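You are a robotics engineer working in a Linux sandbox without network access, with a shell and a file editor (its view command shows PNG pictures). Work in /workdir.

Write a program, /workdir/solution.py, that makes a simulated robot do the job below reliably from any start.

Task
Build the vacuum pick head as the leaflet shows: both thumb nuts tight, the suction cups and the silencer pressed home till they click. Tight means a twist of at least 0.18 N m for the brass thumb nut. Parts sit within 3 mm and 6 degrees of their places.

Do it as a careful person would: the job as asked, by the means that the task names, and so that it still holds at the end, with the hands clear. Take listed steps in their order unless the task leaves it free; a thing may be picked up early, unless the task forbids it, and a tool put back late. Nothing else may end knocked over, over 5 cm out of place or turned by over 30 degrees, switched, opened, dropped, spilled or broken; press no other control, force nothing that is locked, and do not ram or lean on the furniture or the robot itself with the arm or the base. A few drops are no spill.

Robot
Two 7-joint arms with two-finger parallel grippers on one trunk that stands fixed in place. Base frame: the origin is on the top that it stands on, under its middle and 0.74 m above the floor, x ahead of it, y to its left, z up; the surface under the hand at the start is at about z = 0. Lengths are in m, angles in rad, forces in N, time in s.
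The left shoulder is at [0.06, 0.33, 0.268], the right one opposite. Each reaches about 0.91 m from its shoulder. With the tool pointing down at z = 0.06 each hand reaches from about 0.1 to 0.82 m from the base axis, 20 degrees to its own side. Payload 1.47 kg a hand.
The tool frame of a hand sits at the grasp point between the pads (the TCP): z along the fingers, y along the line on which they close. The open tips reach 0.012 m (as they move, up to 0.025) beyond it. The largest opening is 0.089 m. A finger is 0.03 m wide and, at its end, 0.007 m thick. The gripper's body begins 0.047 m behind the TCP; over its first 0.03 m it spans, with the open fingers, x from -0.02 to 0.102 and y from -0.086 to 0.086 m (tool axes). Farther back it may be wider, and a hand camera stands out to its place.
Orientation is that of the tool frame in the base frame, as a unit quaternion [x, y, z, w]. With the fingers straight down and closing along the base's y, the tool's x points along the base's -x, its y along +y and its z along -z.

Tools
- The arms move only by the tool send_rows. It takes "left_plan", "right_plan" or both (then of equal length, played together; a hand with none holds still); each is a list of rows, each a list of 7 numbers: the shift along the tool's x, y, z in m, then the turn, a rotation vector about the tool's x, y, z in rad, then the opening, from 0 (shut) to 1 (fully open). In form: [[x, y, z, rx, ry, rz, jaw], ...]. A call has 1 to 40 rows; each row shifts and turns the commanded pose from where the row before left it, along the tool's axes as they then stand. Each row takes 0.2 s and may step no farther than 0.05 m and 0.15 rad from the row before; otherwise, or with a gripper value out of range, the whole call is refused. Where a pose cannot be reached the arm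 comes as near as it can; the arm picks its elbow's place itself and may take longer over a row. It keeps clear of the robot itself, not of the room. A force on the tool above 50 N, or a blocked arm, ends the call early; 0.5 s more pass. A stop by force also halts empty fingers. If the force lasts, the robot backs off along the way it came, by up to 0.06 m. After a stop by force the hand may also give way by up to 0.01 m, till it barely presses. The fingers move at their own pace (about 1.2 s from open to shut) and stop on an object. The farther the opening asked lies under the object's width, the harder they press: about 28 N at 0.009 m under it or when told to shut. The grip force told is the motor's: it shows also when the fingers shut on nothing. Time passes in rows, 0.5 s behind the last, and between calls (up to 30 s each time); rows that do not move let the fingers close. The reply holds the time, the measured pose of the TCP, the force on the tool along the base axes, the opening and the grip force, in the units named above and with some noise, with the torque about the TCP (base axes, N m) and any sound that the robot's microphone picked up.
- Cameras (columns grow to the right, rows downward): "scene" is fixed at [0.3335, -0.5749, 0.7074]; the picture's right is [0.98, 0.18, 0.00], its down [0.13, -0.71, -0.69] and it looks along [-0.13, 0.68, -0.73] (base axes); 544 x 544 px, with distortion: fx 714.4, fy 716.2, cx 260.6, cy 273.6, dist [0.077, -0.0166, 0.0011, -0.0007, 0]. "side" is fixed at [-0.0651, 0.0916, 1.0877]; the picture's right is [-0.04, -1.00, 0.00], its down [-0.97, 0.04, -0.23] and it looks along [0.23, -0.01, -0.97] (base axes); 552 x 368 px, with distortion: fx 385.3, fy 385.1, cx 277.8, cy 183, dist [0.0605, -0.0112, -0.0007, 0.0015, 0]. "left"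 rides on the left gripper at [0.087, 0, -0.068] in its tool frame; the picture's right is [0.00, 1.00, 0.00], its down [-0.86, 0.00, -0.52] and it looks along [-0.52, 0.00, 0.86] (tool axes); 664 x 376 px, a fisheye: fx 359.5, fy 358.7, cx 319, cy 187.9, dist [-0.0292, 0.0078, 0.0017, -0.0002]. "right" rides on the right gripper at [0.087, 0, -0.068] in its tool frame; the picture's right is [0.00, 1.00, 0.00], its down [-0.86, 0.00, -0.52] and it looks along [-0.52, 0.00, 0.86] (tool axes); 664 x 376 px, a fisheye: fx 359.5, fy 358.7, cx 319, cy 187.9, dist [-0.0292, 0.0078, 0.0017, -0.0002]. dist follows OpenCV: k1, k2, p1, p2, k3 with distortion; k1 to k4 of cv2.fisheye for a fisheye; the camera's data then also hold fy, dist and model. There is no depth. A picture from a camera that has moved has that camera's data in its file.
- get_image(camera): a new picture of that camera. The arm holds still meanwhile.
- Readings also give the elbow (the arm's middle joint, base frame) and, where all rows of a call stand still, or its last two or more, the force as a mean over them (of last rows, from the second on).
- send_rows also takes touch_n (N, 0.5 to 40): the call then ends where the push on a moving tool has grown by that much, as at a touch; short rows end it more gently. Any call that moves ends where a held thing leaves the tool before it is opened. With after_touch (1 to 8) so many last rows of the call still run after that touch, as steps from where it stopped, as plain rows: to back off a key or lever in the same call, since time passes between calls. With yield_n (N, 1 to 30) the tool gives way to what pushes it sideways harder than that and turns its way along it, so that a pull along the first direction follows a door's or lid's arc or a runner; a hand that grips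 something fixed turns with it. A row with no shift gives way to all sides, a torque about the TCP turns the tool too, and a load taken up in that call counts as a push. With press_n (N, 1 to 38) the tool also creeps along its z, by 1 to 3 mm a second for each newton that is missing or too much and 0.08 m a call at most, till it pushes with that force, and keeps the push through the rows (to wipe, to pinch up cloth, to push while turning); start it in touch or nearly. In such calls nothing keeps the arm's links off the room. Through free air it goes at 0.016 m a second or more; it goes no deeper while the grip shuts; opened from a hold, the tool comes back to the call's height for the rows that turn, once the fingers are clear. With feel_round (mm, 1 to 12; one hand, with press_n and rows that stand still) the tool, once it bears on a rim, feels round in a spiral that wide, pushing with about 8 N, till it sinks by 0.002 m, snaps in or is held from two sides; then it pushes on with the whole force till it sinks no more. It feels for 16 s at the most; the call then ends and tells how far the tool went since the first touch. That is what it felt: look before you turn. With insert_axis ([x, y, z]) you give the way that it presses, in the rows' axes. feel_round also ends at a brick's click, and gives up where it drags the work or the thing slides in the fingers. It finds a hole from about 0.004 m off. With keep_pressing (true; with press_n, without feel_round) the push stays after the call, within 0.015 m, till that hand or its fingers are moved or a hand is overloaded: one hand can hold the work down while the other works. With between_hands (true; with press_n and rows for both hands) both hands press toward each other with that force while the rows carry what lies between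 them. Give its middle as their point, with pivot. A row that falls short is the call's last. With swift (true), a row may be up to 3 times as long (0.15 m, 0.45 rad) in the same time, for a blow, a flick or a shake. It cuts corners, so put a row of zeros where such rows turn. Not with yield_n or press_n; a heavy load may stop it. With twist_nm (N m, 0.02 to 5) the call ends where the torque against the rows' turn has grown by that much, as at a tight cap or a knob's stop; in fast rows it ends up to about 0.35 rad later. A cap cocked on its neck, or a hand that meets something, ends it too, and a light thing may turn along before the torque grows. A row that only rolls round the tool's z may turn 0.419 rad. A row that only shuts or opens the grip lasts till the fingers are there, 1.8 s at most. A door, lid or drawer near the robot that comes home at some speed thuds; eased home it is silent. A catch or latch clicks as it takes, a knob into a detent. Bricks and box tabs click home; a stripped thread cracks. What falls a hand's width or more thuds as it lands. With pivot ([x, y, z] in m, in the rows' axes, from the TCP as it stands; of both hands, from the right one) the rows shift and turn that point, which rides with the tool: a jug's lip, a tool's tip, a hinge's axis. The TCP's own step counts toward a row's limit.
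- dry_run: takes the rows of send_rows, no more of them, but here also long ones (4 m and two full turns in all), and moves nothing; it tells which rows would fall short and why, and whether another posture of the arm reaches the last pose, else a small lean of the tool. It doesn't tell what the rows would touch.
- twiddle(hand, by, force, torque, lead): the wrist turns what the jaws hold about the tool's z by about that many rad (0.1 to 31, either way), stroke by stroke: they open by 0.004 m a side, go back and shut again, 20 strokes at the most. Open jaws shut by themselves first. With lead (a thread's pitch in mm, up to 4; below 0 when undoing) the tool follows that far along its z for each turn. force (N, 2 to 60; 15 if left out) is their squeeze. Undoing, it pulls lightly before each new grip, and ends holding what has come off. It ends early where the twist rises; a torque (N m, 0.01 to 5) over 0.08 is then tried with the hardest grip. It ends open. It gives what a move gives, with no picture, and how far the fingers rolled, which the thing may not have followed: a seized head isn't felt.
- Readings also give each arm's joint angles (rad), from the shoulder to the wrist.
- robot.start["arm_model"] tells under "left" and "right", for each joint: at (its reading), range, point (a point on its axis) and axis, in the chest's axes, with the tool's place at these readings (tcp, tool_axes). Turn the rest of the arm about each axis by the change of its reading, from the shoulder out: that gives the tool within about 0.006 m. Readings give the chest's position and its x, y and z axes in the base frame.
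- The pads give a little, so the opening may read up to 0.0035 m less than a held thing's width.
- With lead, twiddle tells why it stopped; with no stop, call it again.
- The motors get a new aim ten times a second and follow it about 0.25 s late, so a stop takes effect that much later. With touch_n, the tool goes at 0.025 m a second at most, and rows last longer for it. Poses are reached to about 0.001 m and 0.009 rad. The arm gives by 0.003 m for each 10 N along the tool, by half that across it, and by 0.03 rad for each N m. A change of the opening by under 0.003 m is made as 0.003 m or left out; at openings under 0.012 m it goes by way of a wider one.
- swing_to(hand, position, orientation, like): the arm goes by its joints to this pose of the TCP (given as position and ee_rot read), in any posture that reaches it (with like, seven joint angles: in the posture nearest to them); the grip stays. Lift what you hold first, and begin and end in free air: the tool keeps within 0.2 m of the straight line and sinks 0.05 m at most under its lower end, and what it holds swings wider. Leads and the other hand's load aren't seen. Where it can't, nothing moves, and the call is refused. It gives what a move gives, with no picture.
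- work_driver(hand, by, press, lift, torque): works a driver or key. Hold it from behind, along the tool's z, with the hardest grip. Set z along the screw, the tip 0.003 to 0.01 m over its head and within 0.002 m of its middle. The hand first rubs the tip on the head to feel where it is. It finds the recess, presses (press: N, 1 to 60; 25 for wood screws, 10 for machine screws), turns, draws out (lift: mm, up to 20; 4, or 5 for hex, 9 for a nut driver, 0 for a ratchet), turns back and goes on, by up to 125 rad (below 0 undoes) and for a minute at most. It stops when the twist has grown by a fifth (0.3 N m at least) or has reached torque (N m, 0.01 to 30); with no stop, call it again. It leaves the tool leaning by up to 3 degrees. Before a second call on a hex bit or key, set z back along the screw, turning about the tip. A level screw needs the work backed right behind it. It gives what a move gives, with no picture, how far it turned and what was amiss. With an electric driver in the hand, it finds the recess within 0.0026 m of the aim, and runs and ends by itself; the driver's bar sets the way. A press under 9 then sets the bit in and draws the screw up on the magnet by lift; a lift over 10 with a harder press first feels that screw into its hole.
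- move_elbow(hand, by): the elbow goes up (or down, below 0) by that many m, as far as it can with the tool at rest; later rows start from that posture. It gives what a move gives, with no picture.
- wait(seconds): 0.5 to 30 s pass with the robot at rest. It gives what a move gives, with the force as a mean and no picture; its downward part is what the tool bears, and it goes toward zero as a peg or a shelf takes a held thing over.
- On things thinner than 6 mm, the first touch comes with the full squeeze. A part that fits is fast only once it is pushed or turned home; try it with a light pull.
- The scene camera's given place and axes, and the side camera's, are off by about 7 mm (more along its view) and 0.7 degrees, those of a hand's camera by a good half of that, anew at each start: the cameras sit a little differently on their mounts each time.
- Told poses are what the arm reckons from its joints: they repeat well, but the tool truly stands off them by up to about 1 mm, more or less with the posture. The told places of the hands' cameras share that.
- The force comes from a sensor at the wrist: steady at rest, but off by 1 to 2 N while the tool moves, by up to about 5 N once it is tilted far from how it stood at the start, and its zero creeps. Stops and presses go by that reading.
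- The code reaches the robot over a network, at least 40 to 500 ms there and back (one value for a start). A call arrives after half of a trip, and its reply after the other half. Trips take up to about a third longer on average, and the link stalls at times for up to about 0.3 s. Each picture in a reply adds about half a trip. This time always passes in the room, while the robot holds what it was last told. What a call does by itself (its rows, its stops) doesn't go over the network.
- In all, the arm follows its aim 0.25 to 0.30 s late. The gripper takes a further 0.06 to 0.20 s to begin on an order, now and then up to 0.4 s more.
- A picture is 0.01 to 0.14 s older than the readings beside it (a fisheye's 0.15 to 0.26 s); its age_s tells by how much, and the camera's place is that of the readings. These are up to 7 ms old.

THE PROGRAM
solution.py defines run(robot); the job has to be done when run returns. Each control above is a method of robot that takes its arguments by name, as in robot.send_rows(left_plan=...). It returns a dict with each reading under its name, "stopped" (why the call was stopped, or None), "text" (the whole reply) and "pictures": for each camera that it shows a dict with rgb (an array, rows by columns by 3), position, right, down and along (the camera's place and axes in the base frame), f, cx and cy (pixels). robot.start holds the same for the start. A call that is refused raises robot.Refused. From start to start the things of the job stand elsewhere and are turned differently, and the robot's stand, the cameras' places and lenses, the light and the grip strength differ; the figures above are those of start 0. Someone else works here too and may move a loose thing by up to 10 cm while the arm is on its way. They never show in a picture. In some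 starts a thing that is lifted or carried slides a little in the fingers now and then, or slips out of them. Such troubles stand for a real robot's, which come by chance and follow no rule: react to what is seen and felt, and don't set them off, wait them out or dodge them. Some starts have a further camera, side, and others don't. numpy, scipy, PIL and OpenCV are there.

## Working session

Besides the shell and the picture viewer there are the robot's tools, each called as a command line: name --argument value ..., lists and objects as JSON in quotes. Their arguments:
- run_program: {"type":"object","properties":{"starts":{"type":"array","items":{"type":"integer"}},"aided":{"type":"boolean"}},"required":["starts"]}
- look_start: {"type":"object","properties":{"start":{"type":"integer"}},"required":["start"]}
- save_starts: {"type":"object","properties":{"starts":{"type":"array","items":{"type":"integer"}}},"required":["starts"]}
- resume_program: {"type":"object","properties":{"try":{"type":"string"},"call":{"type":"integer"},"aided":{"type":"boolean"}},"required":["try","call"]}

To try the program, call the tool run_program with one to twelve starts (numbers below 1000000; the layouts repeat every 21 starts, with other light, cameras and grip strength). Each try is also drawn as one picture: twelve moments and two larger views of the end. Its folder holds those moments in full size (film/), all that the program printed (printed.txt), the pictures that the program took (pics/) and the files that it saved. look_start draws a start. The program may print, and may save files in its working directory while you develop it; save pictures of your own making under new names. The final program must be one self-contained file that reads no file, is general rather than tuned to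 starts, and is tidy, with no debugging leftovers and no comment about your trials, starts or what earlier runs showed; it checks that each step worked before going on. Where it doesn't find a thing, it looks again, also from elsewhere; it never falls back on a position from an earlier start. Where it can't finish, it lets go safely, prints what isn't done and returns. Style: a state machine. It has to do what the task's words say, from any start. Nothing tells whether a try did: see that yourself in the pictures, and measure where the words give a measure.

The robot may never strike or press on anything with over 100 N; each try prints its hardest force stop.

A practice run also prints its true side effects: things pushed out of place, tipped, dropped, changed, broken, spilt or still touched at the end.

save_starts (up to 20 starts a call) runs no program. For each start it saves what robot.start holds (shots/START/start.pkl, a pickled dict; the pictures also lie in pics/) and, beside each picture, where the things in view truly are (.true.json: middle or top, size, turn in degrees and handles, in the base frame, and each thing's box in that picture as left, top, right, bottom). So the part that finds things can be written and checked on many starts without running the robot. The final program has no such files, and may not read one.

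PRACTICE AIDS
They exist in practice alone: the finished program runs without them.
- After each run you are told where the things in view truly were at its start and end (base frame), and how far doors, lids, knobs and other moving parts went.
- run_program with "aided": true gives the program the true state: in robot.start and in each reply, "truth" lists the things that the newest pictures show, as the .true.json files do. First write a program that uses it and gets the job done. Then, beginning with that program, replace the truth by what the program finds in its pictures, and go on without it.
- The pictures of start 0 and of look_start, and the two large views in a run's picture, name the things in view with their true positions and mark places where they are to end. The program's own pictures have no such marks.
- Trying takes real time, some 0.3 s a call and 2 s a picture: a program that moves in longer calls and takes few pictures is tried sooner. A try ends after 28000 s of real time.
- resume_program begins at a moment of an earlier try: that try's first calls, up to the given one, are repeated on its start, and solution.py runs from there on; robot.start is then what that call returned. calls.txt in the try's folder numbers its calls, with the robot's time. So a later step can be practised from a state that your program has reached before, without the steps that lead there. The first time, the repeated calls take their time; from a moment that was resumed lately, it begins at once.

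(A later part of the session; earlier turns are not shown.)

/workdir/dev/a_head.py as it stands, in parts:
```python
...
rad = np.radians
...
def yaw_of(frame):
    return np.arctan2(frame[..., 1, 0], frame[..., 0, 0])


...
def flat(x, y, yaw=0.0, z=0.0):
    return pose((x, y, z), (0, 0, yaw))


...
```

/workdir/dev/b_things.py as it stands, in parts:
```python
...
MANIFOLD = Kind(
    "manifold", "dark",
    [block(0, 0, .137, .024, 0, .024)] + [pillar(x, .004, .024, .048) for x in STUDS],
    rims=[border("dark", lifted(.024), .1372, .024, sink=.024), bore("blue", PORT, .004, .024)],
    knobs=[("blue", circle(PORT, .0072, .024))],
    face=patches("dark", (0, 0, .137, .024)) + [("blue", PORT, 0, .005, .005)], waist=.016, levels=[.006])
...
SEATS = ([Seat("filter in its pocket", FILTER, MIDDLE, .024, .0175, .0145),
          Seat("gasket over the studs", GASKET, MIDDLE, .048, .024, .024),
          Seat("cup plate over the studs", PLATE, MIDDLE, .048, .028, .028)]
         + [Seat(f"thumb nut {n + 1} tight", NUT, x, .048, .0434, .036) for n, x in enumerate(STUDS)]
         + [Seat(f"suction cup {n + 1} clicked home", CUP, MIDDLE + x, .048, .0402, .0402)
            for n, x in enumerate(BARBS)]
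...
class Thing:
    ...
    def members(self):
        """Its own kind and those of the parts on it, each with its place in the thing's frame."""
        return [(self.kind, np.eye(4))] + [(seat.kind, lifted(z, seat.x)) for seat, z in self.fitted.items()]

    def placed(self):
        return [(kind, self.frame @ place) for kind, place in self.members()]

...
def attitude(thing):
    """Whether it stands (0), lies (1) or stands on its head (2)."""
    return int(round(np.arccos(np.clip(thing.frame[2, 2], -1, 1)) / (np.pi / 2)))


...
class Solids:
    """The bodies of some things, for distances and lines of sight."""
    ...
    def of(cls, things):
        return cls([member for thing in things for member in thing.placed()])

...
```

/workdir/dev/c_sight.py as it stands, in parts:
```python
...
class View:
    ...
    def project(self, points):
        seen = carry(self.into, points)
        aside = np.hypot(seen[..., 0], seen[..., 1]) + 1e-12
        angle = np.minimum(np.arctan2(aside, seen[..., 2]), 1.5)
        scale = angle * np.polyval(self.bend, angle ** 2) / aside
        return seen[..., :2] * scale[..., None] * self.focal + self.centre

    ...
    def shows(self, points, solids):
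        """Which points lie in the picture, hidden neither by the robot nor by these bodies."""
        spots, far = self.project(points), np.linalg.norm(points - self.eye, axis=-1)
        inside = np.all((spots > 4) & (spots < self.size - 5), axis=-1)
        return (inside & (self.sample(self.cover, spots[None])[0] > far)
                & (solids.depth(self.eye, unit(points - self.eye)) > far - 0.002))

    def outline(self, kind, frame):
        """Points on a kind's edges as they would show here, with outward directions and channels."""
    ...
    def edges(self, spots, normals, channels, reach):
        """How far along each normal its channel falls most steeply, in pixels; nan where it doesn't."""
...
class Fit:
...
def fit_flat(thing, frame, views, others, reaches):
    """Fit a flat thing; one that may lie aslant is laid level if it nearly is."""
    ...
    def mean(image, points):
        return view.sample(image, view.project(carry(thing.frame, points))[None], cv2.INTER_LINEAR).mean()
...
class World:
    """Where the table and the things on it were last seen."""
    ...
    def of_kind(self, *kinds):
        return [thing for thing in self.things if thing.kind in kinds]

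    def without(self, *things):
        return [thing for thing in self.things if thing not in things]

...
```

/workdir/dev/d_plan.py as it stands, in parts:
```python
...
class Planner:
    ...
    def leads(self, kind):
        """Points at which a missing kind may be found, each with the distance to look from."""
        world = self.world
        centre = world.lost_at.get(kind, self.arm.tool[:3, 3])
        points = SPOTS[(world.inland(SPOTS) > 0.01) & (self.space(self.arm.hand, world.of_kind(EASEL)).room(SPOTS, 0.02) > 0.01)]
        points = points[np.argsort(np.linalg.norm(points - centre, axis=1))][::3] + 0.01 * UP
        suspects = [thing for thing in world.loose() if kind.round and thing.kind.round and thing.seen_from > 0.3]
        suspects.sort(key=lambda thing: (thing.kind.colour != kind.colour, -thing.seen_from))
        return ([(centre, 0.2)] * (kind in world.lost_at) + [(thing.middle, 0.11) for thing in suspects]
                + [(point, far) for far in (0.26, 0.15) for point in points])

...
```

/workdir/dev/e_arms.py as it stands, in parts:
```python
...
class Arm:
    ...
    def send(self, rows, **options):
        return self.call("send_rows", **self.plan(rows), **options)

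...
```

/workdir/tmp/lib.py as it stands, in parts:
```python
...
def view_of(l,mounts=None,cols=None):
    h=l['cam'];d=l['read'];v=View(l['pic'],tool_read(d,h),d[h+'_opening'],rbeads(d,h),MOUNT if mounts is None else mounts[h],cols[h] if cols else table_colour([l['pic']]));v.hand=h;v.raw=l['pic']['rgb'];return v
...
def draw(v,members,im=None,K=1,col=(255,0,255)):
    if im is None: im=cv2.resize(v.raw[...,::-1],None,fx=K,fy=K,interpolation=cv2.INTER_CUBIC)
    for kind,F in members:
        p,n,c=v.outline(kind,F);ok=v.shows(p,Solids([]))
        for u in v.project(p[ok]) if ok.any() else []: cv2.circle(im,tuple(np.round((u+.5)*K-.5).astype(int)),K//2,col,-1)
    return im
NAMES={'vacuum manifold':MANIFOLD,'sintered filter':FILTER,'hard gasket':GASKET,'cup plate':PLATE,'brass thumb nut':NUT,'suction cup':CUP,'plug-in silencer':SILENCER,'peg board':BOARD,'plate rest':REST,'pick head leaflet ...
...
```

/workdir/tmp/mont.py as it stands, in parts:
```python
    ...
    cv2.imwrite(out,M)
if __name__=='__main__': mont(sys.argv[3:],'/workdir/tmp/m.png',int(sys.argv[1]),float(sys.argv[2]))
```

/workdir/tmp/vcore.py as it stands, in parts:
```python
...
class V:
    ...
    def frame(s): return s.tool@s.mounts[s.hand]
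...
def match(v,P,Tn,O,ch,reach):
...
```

View /workdir/runs/011_start10/film.png

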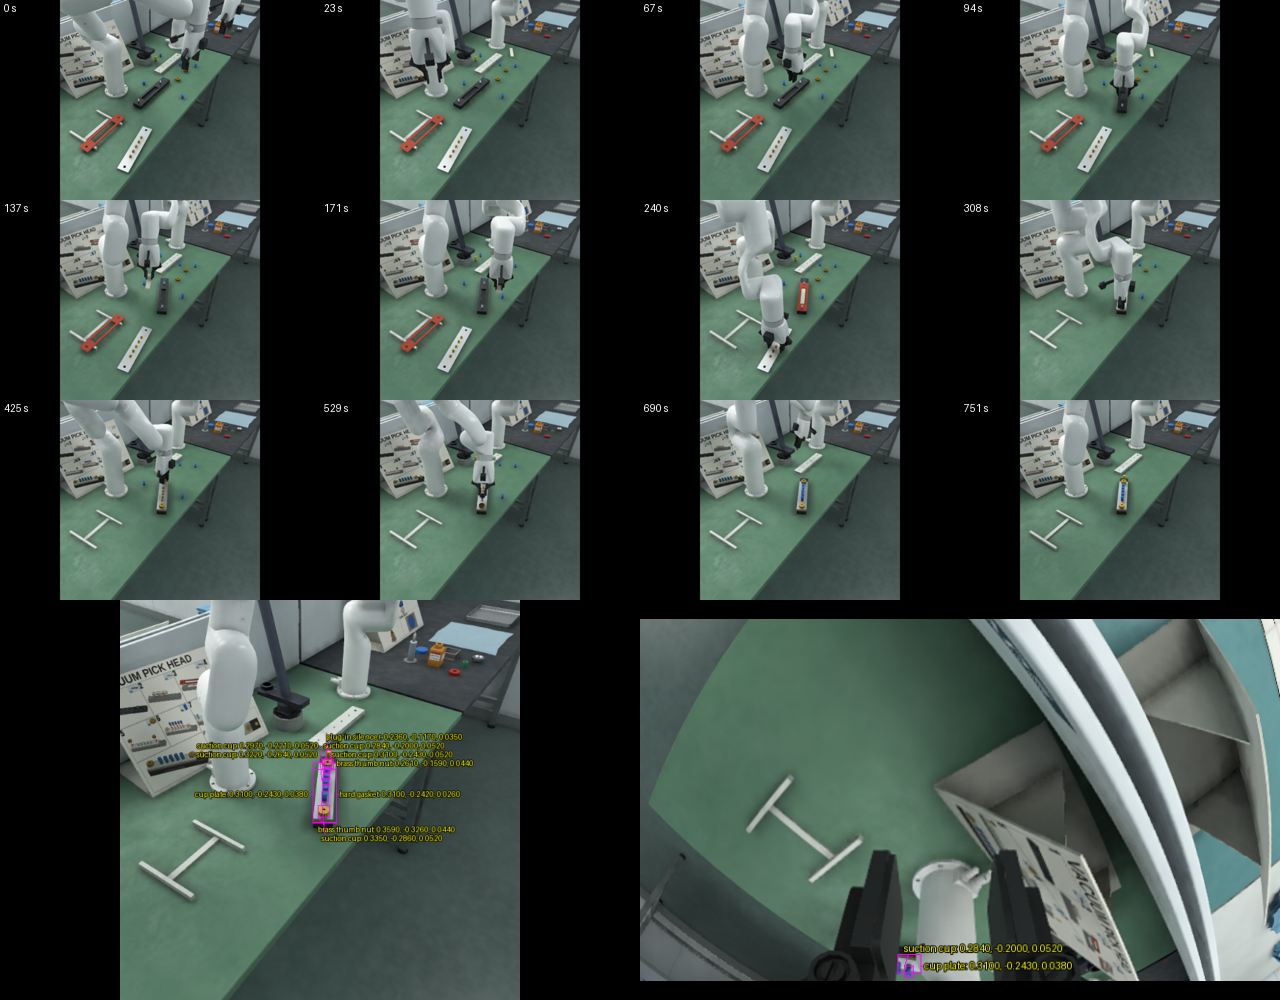

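```bash
cd /workdir; sed -n '368,376p' runs/011_start10/calls.txt | cut -c1-400; cat > tmp/tr.py <<'E'
import sys,re,glob
# tr.py run start from to : compact trace
d=glob.glob(f'/workdir/runs/{int(sys.argv[1]):03d}_start{sys.argv[2]}')[0]
a,b=(float(sys.argv[3]),float(sys.argv[4])) if len(sys.argv)>4 else (0,1e9)
mode=sys.argv[5] if len(sys.argv)>5 else ''
for l in open(d+'/trace.txt'):
    try:t=float(l.split()[0])
    except: print(l.rstrip());continue
    if not a<=t<=b: continue
    l=re.sub(r' +',' ',l.strip())
    l=re.sub(r'stopped in row (\d+) \(\w+ hand\): the force on the tool changed.*?(\{|$)',r'TOUCH\1 \2',l)
    l=re.sub(r'stopped in row (\d+) \(\w+ hand\): the torque grew.*?(\{|$)',r'TWIST\1 \2',l)
    l=l.replace('send_rows','rows').replace('0.0','.0').replace(', ',',').replace("'",'')
    if 'j' not in mode: l=re.sub(r'\[[-\d.]+(,[-\d.]+){6}\]','',l)
    if 't' not in mode: l=re.sub(r'(\[[-\d.]+,[-\d.]+,[-\d.]+\]) \[[-\d.]+,[-\d.]+,([-\d.]+)\]',r'\1 \2',l)
    if 'e' in mode and not('errand' in l or 'TROUBLE' in l): continue
    if 's' in mode and ('swing' in l or re.match(r'[\d.]+ [A-Z_]+$',l)): continue
    print(l)
E
python tmp/tr.py 11 10 100 345 s
```

```text
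368 693.0 s wait
369 693.4 s get_image
370 694.4 s dry_run
371 696.3 s send_rows
372 698.9 s send_rows
373 702.2 s send_rows
374 704.1 s send_rows
375 705.8 s send_rows
376 707.1 s wait
101.1 picture 11
101.1 errand left filter att 0 -> filter in its pocket cost 3.2 open .038 lean 15 [0.2189 0.2668 .0339] [0.3122 -0.2418 .0144] cpu 1.5
109.0 rows l 1 [0.2247 0.2581 0.1178] [0.3,-0.2,0.1] -.02 .0376 
110.3 picture 12
110.3 errand left filter att 0 -> filter in its pocket cost 3.0 open .038 lean 15 [0.2192 0.2668 .0333] [0.3122 -0.2418 .0144] cpu 0.8
113.8 rows l 4 [0.2219 0.2625 .0530] [0.1,.0,0.3] -.02 .0376 
115.7 rows l 5 {touch_n: 4} [0.2187 0.2672 .0339] [.0,-0.1,0.1] -.01 .0376 
117.4 rows l 1 [0.2186 0.2672 .0339] [.0,-0.1,0.2] -.01 .0216 
119.1 rows l 4 [0.2248 0.2583 0.1174] [0.8,-0.4,.0] .0 .0216 
124.3 picture 13
124.3 TROUBLE CARRY the manifold does not show clearly
129.3 picture 14
129.3 TROUBLE CARRY the manifold does not show clearly
134.2 picture 15
134.2 TROUBLE CARRY the manifold does not show clearly
139.1 picture 16
139.1 TROUBLE CARRY the manifold does not show clearly
144.4 picture 17
147.8 rows l 7 [0.2274 -0.2373 .0428] [.0,-0.2,0.2] .02 .0216 
150.2 rows l 6 {touch_n: 3} [0.2273 -0.2375 .0337] [.0,-0.3,0.7] .02 .0216  TOUCH6 
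151.6 rows l 1 [0.2269 -0.2368 .0337] [0.2,-0.5,.0] .02 .0384 
153.3 rows l 4 [0.2218 -0.2278 0.1174] [.0,-0.5,0.1] .03 .0384 
154.7 picture 18
154.7 errand left filter att 0 -> filter in its pocket cost 2.2 open .038 lean 0 [0.2540 -0.2842 .0306] [0.3122 -0.2418 .0144] cpu 0.8
16.0 picture 19
16.0 errand left filter att 0 -> filter in its pocket cost 1.7 open .038 lean 0 [0.2543 -0.2842 .0303] [0.3122 -0.2418 .0144] cpu 0.6
163.5 rows l 4 [0.2541 -0.2847 .0504] [0.1,-0.5,0.1] .01 .0384 
165.4 rows l 5 {touch_n: 4} [0.2540 -0.2844 .0302] [.0,-0.3,0.1] .0 .0384 
167.1 rows l 1 [0.2541 -0.2845 .0304] [0.1,-0.3,0.2] .0 .0216 
168.7 rows l 4 [0.2546 -0.2837 0.1150] [-0.1,-0.1,-0.3] .0 .0216 
171.5 picture 20
174.8 rows l 7 [0.3258 -0.2647 .0592] [0.1,-0.3,.0] .0 .0216 
177.3 rows l 7 {touch_n: 3} [0.3256 -0.2648 .0489] [0.1,-0.2,0.4] .0 .0216  TOUCH7 
178.8 rows l 1 [0.3256 -0.2648 .0488] [0.1,-0.3,0.2] .0 .0376 
180.6 rows l 4 [0.3254 -0.2654 0.1337] [0.1,-0.3,0.2] -.01 .0376 
182.0 picture 21
182.0 errand right gasket att 0 -> gasket over the studs cost 3.8 open .064 lean 0 [0.2262 -0.5833 .0350] [0.3109 -0.2412 .0238] cpu 0.4
19.0 POSTURE OFF [-1.4 -0. 0. 1.7 -0. 1.5 0. ]
198.7 rows r 1 [0.2259 -0.5835 0.1201] [0.1,0.3,0.1] -.01 .064 
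20.0 picture 22
20.0 errand right gasket att 0 -> gasket over the studs cost 1.3 open .064 lean -0 [0.2252 -0.5843 .0350] [0.3109 -0.2412 .0238] cpu 0.3
202.9 rows r 4 [0.2252 -0.5844 .0550] [0.1,0.1,0.4] -.01 .064 
204.7 rows r 5 {touch_n: 4} [0.2250 -0.5843 .0353] [.0,-0.2,0.5] -.01 .064 
206.9 rows r 1 [0.2250 -0.5843 .0355] [0.1,.0,0.7] -.01 .048 
208.6 rows r 4 [0.2252 -0.5845 0.1197] [0.1,-0.4,-0.5] -.02 .048 
212.6 picture 23
215.6 rows r 6 [0.3111 -0.2418 .0726] [0.1,0.1,.0] -.01 .048 
218.9 rows r 16 {touch_n: 3} [0.3120 -0.2412 .0556] [0.3,-0.2,0.8] -.01 .048  TOUCH12 
221.8 rows r 5 {press_n: 8,feel_round: 4} [0.3127 -0.2406 .0471] [-0.1,-0.3,0.9] -.01 .048  stopped in row 5 (right hand): it sank and bears again,or is held from two sides; the commanded pose is now t {the right tool went since the first touch: [.0002,.0005,-.0071]}
223.7 rows r 1 [0.3127 -0.2406 .0471] [0.1,-0.1,-0.3] -.01 .064 
225.4 rows r 4 [0.3124 -0.2399 0.1323] [0.2,0.1,-0.2] -.01 .064 
226.7 picture 24
226.7 errand right cup plate att 0 -> cup plate over the studs cost 1.5 open .064 lean -0 [0.3896 -0.5618 .0229] [0.3126 -0.2414 .0281] cpu 0.6
232.3 picture 25
232.3 errand right cup plate att 0 -> cup plate over the studs cost 1.5 open .064 lean -0 [0.3898 -0.5619 .0229] [0.3126 -0.2414 .0281] cpu 0.6
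236.3 rows r 4 [0.3904 -0.5618 .0436] [-0.1,-0.3,-0.1] -.01 .064 
238.1 rows r 5 {touch_n: 4} [0.3902 -0.5621 .0230] [0.2,-0.5,0.2] -.01 .064 
240.3 rows r 1 [0.3900 -0.5622 .0239] [-1.6,1.9,7.0] 0.13 .048 
242.0 rows r 4 [0.3891 -0.5617 0.1082] [.0,-0.3,-2.6] .0 .048 
245.7 picture 26
248.7 rows r 6 [0.3117 -0.2425 .0762] [-0.4,-0.2,-2.5] -.01 .048 
251.7 rows r 13 {touch_n: 3} [0.3127 -0.2420 .0592] [0.4,0.3,-2.4] .03 .048  TOUCH11 
258.4 rows r 5 {press_n: 8,feel_round: 4} [0.3126 -0.2416 .0517] [0.6,0.2,-2.1] -.05 .048  stopped in row 5 (right hand): it sank and bears again,or is held from two sides; the commanded pose is now t {the right tool went since the first touch: [-.0012,.0001,-.0002]}
259.9 rows r 1 [0.3127 -0.2415 .0517] [0.1,0.2,0.1] -.01 .0643 
261.6 rows r 4 [0.3114 -0.2417 0.1367] [0.3,0.4,-0.4] -.01 .0643 
262.9 picture 27
262.9 errand right thumb nut att 0 -> thumb nut 1 tight cost 1.1 open .044 lean 0 [0.2888 -.0480 .0319] [0.3603 -0.3249 .0359] cpu 0.2
267.3 rows r 1 [0.2893 -.0481 0.1169] [0.6,.0,0.1] .0 .0436 
268.6 picture 28
268.6 errand right thumb nut att 0 -> thumb nut 1 tight cost 1.0 open .044 lean 0 [0.2900 -.0466 .0319] [0.3600 -0.3249 .0359] cpu 0.2
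272.3 rows r 4 [0.2896 -.0466 .0517] [.0,0.5,.0] .0 .0436 
274.4 rows r 6 {touch_n: 4} [0.2904 -.0468 .0322] [0.2,0.3,.0] .0 .0436 
276.1 rows r 1 [0.2905 -.0467 .0325] [0.3,0.3,0.6] .01 .0281 
277.9 rows r 4 [0.2906 -.0470 0.1175] [.0,-0.1,-0.4] .0 .0281 
281.4 picture 29
284.9 rows r 4 [0.3596 -0.3258 .0843] [0.3,.0,-0.6] .0 .0281 
286.5 rows r 6 {touch_n: 3} [0.3601 -0.3251 .0803] [-0.3,-0.1,0.6] .0 .0281  TOUCH4 
291.7 rows r 5 {press_n: 8,feel_round: 4} [0.3595 -0.3278 .0755] [-0.2,-4.8,1.3] .0 .0276  stopped in row 5 (right hand): it sank and bears again,or is held from two sides; the commanded pose is now t {the right tool went since the first touch: [-.0004,-.0016,-.0004]}
295.3 rows r 11 {twist_nm: 0.12} [0.3606 -0.3264 .0746] [1.0,-3.2,-0.3] .03 .0276 
296.8 rows r 1 [0.3600 -0.3257 .0740] [0.5,.0,0.2] .0 .0369 
300.4 rows r 13 [0.3601 -0.3262 .0739] [0.1,0.1,0.2] .0 .0369 
301.8 rows r 1 [0.3598 -0.3267 .0740] [-1.0,-2.6,0.8] -.01 .0276 
306.4 rows r 14 {twist_nm: 0.12} [0.3600 -0.3265 .0733] [-1.1,-3.7,0.6] .03 .0276 
307.6 rows r 1 [0.3605 -0.3260 .0733] [0.2,0.3,0.2] .0 .0369 
311.1 rows r 13 [0.3608 -0.3256 .0731] [-0.1,0.1,0.4] .0 .0369 
312.8 rows r 1 [0.3600 -0.3264 .0727] [-1.0,-3.0,1.1] -.02 .0276 
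317.3 rows r 14 {twist_nm: 0.12} [0.3598 -0.3266 .0718] [-0.3,-4.3,0.4] .02 .0272 
319.2 rows r 1 [0.3598 -0.3266 .0718] [0.3,.0,0.4] .0 .0369 
322.7 rows r 13 [0.3602 -0.3256 .0716] [0.7,-0.2,.0] .0 .0369 
324.4 rows r 1 [0.3598 -0.3264 .0717] [-1.2,-2.4,0.8] -.03 .0276 
328.4 rows r 14 {twist_nm: 0.12} [0.3596 -0.3266 .0706] [-1.1,-4.0,-0.2] .02 .0276 
330.1 rows r 1 [0.3595 -0.3266 .0705] [0.4,0.3,.0] .0 .0369 
333.7 rows r 13 [0.3603 -0.3252 .0703] [0.8,0.1,.0] .0 .0369 
335.1 rows r 1 [0.3602 -0.3266 .0699] [-0.4,-1.1,0.4] .0 .0281 
338.8 rows r 14 {twist_nm: 0.12} [0.3596 -0.3265 .0693] [.0,-3.2,0.3] .02 .0276 
340.1 rows r 1 [0.3605 -0.3261 .0694] [0.5,0.5,-0.2] .0 .0369 
343.6 rows r 13 [0.3606 -0.3252 .0686] [0.6,0.3,.0] .0 .0369 
```

```bash
cd /workdir; cat >> tmp/lib.py <<'E'
KINDS={k.name:k for k in NAMES.values()}
def load(run,s):
    L=pickle.load(open(f'/workdir/runs/{run:03d}_start{s}/log.pkl','rb'))
    return L
def dec(l):
    if 'rgb' not in l['pic']: l['pic']['rgb']=cv2.imdecode(l['pic']['png'],1)
    return l
def unpack(t): return Thing(KINDS[t['kind']],t['frame'].copy(),t['seen_from'],t['fresh'],{SEATS[i]:z for i,z in t['fitted'].items()})
def world_of(sn):
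    w=World.__new__(World);w.things=[unpack(t) for t in sn['things']];w.missing=[unpack(t) for t in sn['missing']];w.edges=sn['edges'];w.lost_at={};return w
def first_snap(L): return next(l['before'] for l in L if l['before'])
def view_at(L,i):
    sn=L[i]['before'] or first_snap(L);return view_of(dec(L[i]),sn['mounts'],sn['tints'])
def shown(L,i,which='after',K=1,crop=None):
    v=view_at(L,i);sn=L[i].get(which) or L[i]['before'] or first_snap(L);w=world_of(sn)
    im=draw(v,[m for t in w.things if not t.fresh for m in t.placed()],K=K,col=(255,0,255))
    im=draw(v,[m for t in w.things if t.fresh for m in t.placed()],im,K=K,col=(255,255,0))
    if sn['held']: im=draw(v,unpack(sn['held']).placed(),im,K=K,col=(0,255,255))
    if crop: im=im[crop[1]*K:crop[3]*K,crop[0]*K:crop[2]*K]
    im=np.ascontiguousarray(im);cv2.putText(im,str(i),(3,14),0,.5,(255,255,255),1);return im
def sheet(ims,cols=2,out='/workdir/tmp/m.png'):
    h=max(i.shape[0] for i in ims);w=max(i.shape[1] for i in ims);rows=-(-len(ims)//cols)
    o=np.zeros((rows*h,cols*w,3),np.uint8)
    for n,i in enumerate(ims): o[n//cols*h:n//cols*h+i.shape[0],n%cols*w:n%cols*w+i.shape[1]]=i
    cv2.imwrite(out,o)
def brief(t): return f"{t.kind.name[:8]}{(t.middle*1e3).round().astype(int).tolist()}{'*' if t.fresh else ''}"+(f"a{attitude(t)}" if attitude(t) else '')
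E
cat > tmp/sh.py <<'E'
# sh.py run start i j k ... : overlays (after)
from lib import *
ims=[]
for a in sys.argv[1:]:
    run,s,idx=a.split(':');L=load(int(run),s);ims+=[shown(L,int(i)) for i in idx.split(',')]
sheet(ims,2)
E
export OMP_NUM_THREADS=1; cd tmp; python sh.py 11:10:13,15 11:0:8,10 11:11:12,50
```

```text
(no output)
```

View /workdir/tmp/m.png

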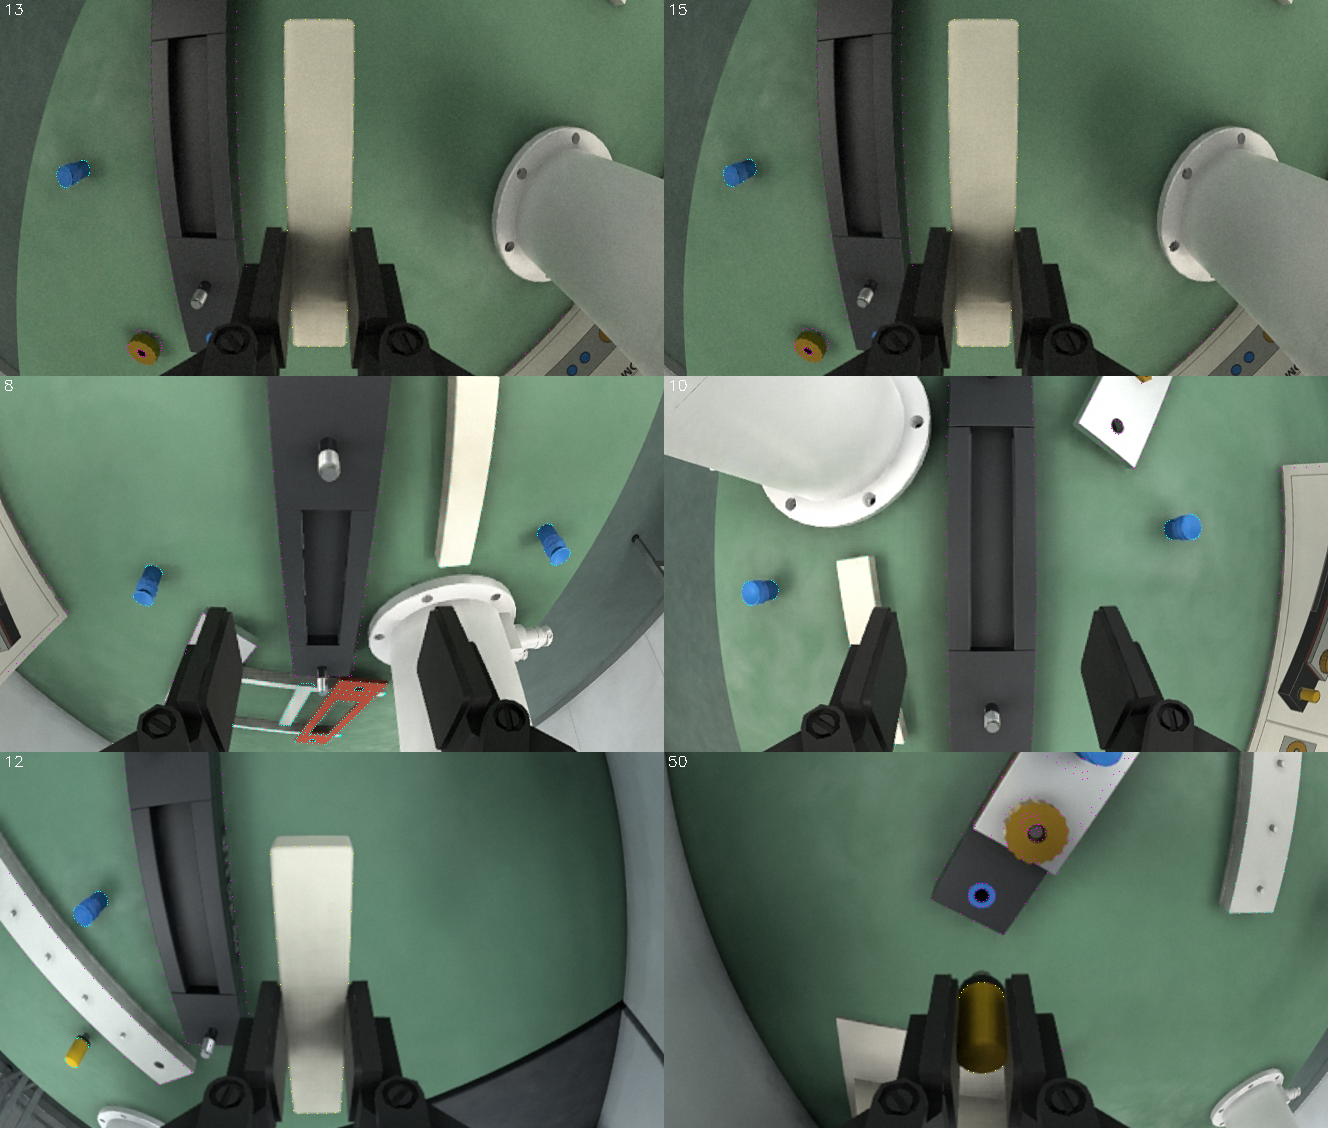

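```bash
cd /workdir; export OMP_NUM_THREADS=1; python tmp/tr.py 11 0 340 392 st; echo; python tmp/tr.py 11 8 352 372 j;  python tmp/tr.py 11 8 372 650 e; cd tmp; python sh.py 11:0:28,29,34,35 11:8:70,72
```

```text
340.8 rows l 3 [0.3374 0.2001 .0662] [-0.4,0.1,0.2] [.0,-.07,0.18] .0271 
342.0 rows l 3 [0.3374 0.2000 .0662] [0.1,-0.5,0.7] [-.01,.08,0.28] .0271 
343.3 rows l 3 [0.3375 0.2000 .0662] [-0.6,-0.2,0.7] [-0.1,.01,0.29] .0271 
344.6 rows l 3 [0.3376 0.1999 .0662] [-0.6,-0.9,0.7] [-.08,.03,0.28] .0277 
345.8 rows l 3 [0.3375 0.1999 .0662] [-0.5,-0.4,1.0] [-.07,.04,0.3] .0277 
347.1 rows l 3 [0.3375 0.1999 .0662] [-0.4,-0.4,0.1] [.08,-0.13,0.36] .0277 
348.3 rows l 1 [0.3375 0.1999 .0661] [-0.1,0.1,0.3] [-.02,-.01,.02] .0439 
349.8 rows l 4 [0.3362 0.2011 0.1509] [0.1,0.1,0.1] [-.02,.01,.02] .0439 
350.9 picture 28
350.9 TROUBLE RELEASE the thumb nut does not show in its place
356.9 picture 29
365.6 rows l 1 [.0809 -0.1537 0.1296] [.0,0.2,-0.1] [-.03,.0,.02] .0884 
366.7 picture 30
372.2 picture 31
377.1 picture 32
38.0 picture 33
383.5 picture 34
387.4 picture 35
387.4 TROUBLE CHOOSE there is no way to bring a thumb nut to its seat
391.1 picture 36
391.1 TROUBLE CHOOSE there is no way to bring a thumb nut to its seat

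354.8 swing_to l 0 [.0834 .0553 0.1129] [0.6,0.2,-0.2] -.01 .0436 [1.3,-0.6,.0,2.9,0.4,0.7,1.6] {head pan,tilt: [0.431,1.162]}
355.8 picture 28
355.8 CHOOSE
355.8 errand left thumb nut att 0 -> aside cost 2.5 open .044 lean -15 [.0745 .0509 .0299] [0.1600 -0.1200 .0000] cpu 2.0
355.8 GRASP
359.7 rows l 4 [.0788 .0539 .0491] [0.3,.0,0.2] .0 .0436 [1.4,-0.3,.0,3.0,0.6,0.4,1.4] {head pan,tilt: [0.431,1.162]}
361.3 rows l 5 {touch_n: 4} [.0747 .0511 .0297] [0.6,-0.1,-0.2] -.01 .0436 [1.5,-0.2,-.0,3.0,0.8,0.3,1.3] {head pan,tilt: [0.431,1.162]}
362.7 rows l 1 [.0747 .0509 .0298] [0.5,-0.2,0.1] .0 .0281 [1.5,-0.2,-.0,3.0,0.8,0.3,1.3] {head pan,tilt: [0.431,1.162]}
364.2 rows l 4 [.0836 .0561 0.1129] [0.1,.0,-0.1] .0 .0 [1.3,-0.6,.0,2.9,0.4,0.7,1.6] stopped in row 4 (left hand): the held thing left the tool; the commanded pose is now the measured one {head pan,tilt: [0.431,1.162]}
364.2 TROUBLE GRASP a move was stopped
364.2 RECOVER
366.7 rows l 1 [.0835 .0560 0.1125] [0.1,-0.1,.0] .0 .0445 [1.3,-0.6,.0,2.9,0.4,0.7,1.6] {head pan,tilt: [0.431,1.162]}
367.8 picture 29
367.8 CHOOSE
367.8 SEARCH
371.3 swing_to l 0 [0.3901 0.3303 0.3299] [0.5,-0.3,-0.2] .0 .0445 [.0,-0.5,-.0,2.2,.0,1.4,.0] {head pan,tilt: [0.431,1.162]}
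442.7 TROUBLE SEARCH swing_to was refused: it found no way there; nothing moved
593.0 errand left thumb nut att 0 -> aside cost 3.4 open .044 lean -30 [.0911 .0125 .0312] [0.1600 -0.1200 .0000] cpu 1.8
603.6 TROUBLE CHOOSE the thumb nut does not show clearly
608.1 errand left thumb nut att 0 -> aside cost 3.7 open .044 lean -30 [.0887 .0101 .0362] [0.1600 -0.1200 .0000] cpu 2.4
613.6 TROUBLE CHOOSE the thumb nut does not show clearly
618.2 errand left thumb nut att 0 -> aside cost 5.0 open .044 lean 60 [.0952 .0125 .0279] [0.1600 -0.1200 .0000] cpu 3.0
628.2 TROUBLE CHOOSE the thumb nut does not show clearly
634.0 errand left thumb nut att 0 -> aside cost 5.0 open .044 lean 45 [.0919 .0060 .0355] [0.1600 -0.1200 .0000] cpu 2.6
641.2 TROUBLE CHOOSE the thumb nut does not show clearly
646.9 errand right thumb nut att 0 -> aside cost 5.6 open .044 lean -30 [.0911 .0125 .0312] [0.3400 -0.2400 .0000] cpu 2.6
```

View /workdir/tmp/m.png

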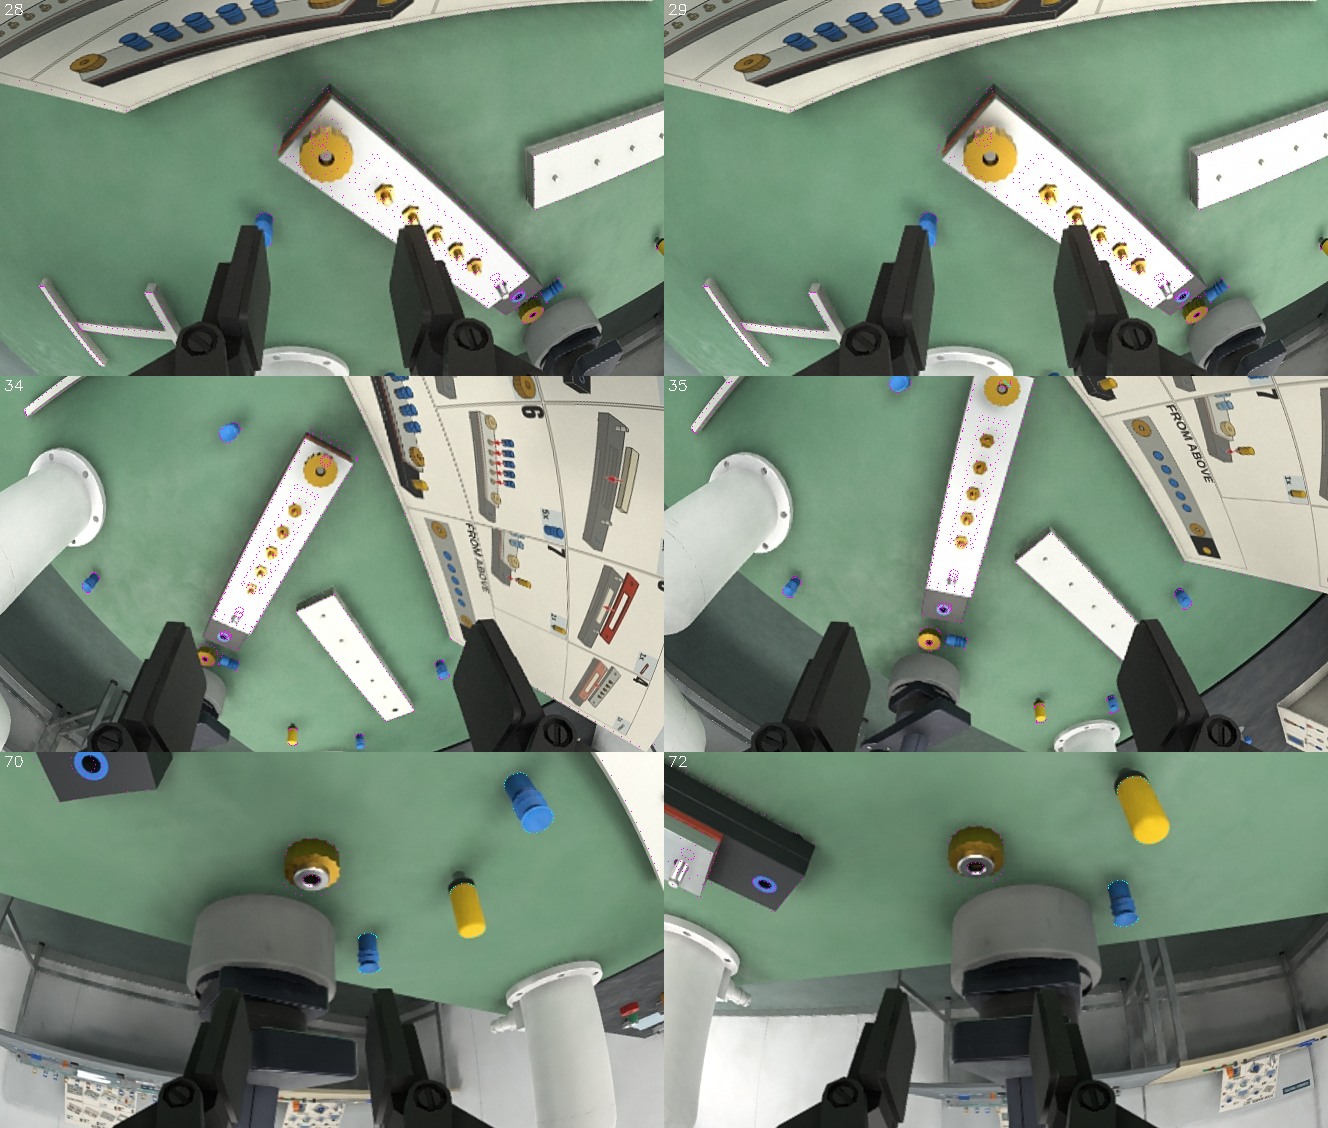

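```bash
cd /workdir/tmp; export OMP_NUM_THREADS=1; cat > t30.py <<'E'
from lib import *
L0=load(11,0);L8=load(11,8);L10=load(11,10)
def raw(L,i,c,K): 
    im=dec(L[i])['pic']['rgb'][c[1]:c[3],c[0]:c[2],::-1];return cv2.resize(im,None,fx=K,fy=K,interpolation=cv2.INTER_CUBIC)
ims=[shown(L0,28,K=4,crop=(270,80,430,240)),shown(L0,35,K=4,crop=(230,100,390,260))]
sheet(ims,2,'/workdir/tmp/m1.png')
ims=[raw(L8,70,(272,75,352,155),4),raw(L8,72,(272,60,352,140),4)]
for i in range(73,95):
    v=view_at(L8,i);p=v.project(np.array([.088,.010,.008]));d=np.linalg.norm(v.eye-[.088,.01,.008])
    if d<.2 and 40<p[0]<620 and 40<p[1]<335 and i%4==0: p=p.astype(int);ims.append(raw(L8,i,(p[0]-40,p[1]-40,p[0]+40,p[1]+40),4))
ims=ims[:6]
for i in (28,29):
    sn=L10[i]['after'];v=view_at(L10,i);t=unpack(sn['held']) if sn['held'] else min([unpack(t) for t in sn['things'] if t['kind']=='thumb nut'],key=lambda t:np.linalg.norm(t.middle-v.eye))
    p=v.project(t.middle).astype(int);r=80 if sn['held'] else 40;ims.append(raw(L10,i,(p[0]-r,p[1]-r,p[0]+r,p[1]+r),160//r))
sheet(ims,4,'/workdir/tmp/m2.png')
sheet([cv2.imread('m1.png'),cv2.imread('m2.png')],1)
print([t for t in L8[70]['truth'] if 'nut' in t['name']])
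E
python t30.py
```

```text
[{'name': 'brass thumb nut', 'centre': [0.34, 0.229, 0.044], 'size': [0.028, 0.028, 0.016], 'yaw': -116.0, 'tilt': 0, 'foot_top_z': [0.036, 0.052]}, {'name': 'brass thumb nut', 'centre': [0.088, 0.01, 0.008], 'size': [0.028, 0.028, 0.016], 'yaw': -91.0, 'tilt': 180, 'foot_top_z': [0.0, 0.016]}]
```

View /workdir/tmp/m.png

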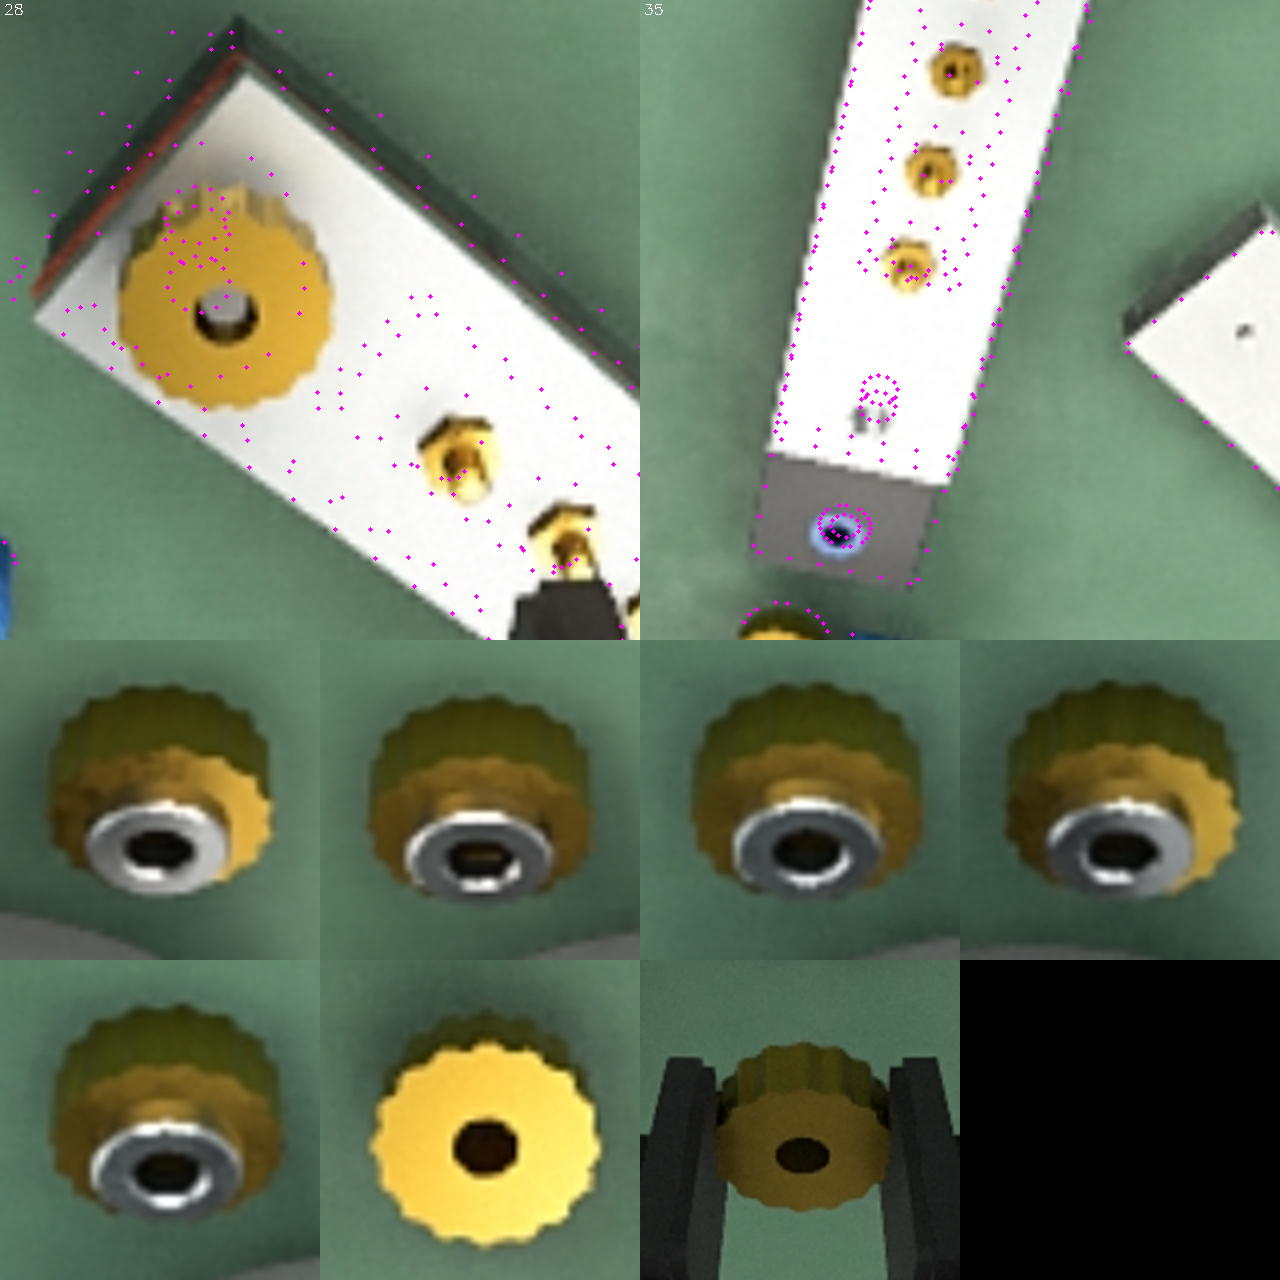

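```bash
cd /workdir/tmp; export OMP_NUM_THREADS=1; cat > t31.py <<'E'
from lib import *
L=load(11,0)
for i in (25,26,27,28,34,35):
    v=view_at(L,i);w=world_of(L[i]['before']);m=w.of_kind(MANIFOLD)[0];oth=Solids.of(w.without(m))
    T=[t for t in L[i]['truth'] if 'manifold' in t['name']]
    if not T: continue
    t=T[0];F=flat(*t['centre'][:2],rad(t['yaw']))
    a=fit_flat(m,m.frame,[v],oth,(10,6,3,2));b=fit_flat(m,F,[v],oth,(3,2,2))
    print(i,'was',m.frame[:2,3].round(4),np.degrees(yaw_of(m.frame)).round(1),'true',t['centre'][:2],t['yaw'],'| a',a.frame[:2,3].round(4),np.degrees(yaw_of(a.frame)).round(1),round(a.quality,2),round(a.shown,2),'| b',b.frame[:2,3].round(4),np.degrees(yaw_of(b.frame)).round(1),round(b.quality,2))
    mem=m.members()
    if i in(28,35):
      for n,(k,pl) in enumerate(mem):
        p,nn,c=v.outline(k,b.frame@pl);sh=v.shows(p,oth+Solids([(kk,b.frame@pp) for kk,pp in mem[n+1:]]));e=v.edges(v.project(p),nn,c,3)
        j=0;o=[]
        for cnt in [len(r.points) for r in k.rims]+[20]*len(k.knobs):
            s=sh[j:j+cnt];ee=e[j:j+cnt][s];j+=cnt
            if s.any(): o.append(f"{s.sum()}:{np.mean(np.abs(np.nan_to_num(ee,nan=9))<1.4):.2f}({np.nanmedian(ee) if np.isfinite(ee).any() else 9:+.1f})")
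        print('   ',k.name,*o)
E
python t31.py
```

```text
25 was [0.2394 0.1408] -149.3 true [0.239, 0.14] -150.0 | a [0.2385 0.1409] -149.4 0.77 0.41 | b [0.2386 0.1408] -149.5 0.75
26 was [0.2385 0.1409] -149.4 true [0.239, 0.14] -150.0 | a [0.2388 0.1398] -149.7 0.67 0.25 | b [0.2387 0.1397] -149.7 0.68
27 was [0.2388 0.1398] -149.7 true [0.239, 0.14] -150.0 | a [0.2385 0.14  ] -149.3 0.62 0.44 | b [0.2386 0.1399] -149.4 0.6
28 was [0.2385 0.14  ] -149.3 true [0.233, 0.137] -149.0 | a [0.2344 0.1388] -149.0 0.34 0.58 | b [0.2328 0.1378] -149.1 0.58
    manifold 41:0.88(-0.6) 12:1.00(+0.6) 20:1.00(+0.5)
    filter
    gasket 32:0.06(-2.2)
    cup plate 57:0.98(-0.2) 12:0.75(-0.5) 20:0.65(-0.4) 17:0.47(-0.4) 20:0.55(-0.9) 20:0.55(-1.1) 20:0.55(-1.3)
    thumb nut 12:1.00(-0.3) 20:0.65(-0.5)
34 was [0.2385 0.14  ] -149.3 true [0.233, 0.137] -149.0 | a [0.2324 0.1381] -149.0 0.76 0.61 | b [0.2323 0.138 ] -149.0 0.76
35 was [0.2385 0.14  ] -149.3 true [0.233, 0.137] -149.0 | a [0.2338 0.1391] -149.0 0.82 0.44 | b [0.2329 0.1384] -149.1 0.83
    manifold 14:0.43(+1.0) 12:0.58(+1.2) 20:0.90(+0.4)
    filter
    gasket
    cup plate 56:1.00(-0.2) 12:1.00(-0.1) 12:1.00(-0.3) 20:0.95(-0.7) 20:0.85(-0.5) 20:0.90(-0.6) 20:1.00(-0.5) 20:1.00(-0.6)
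```

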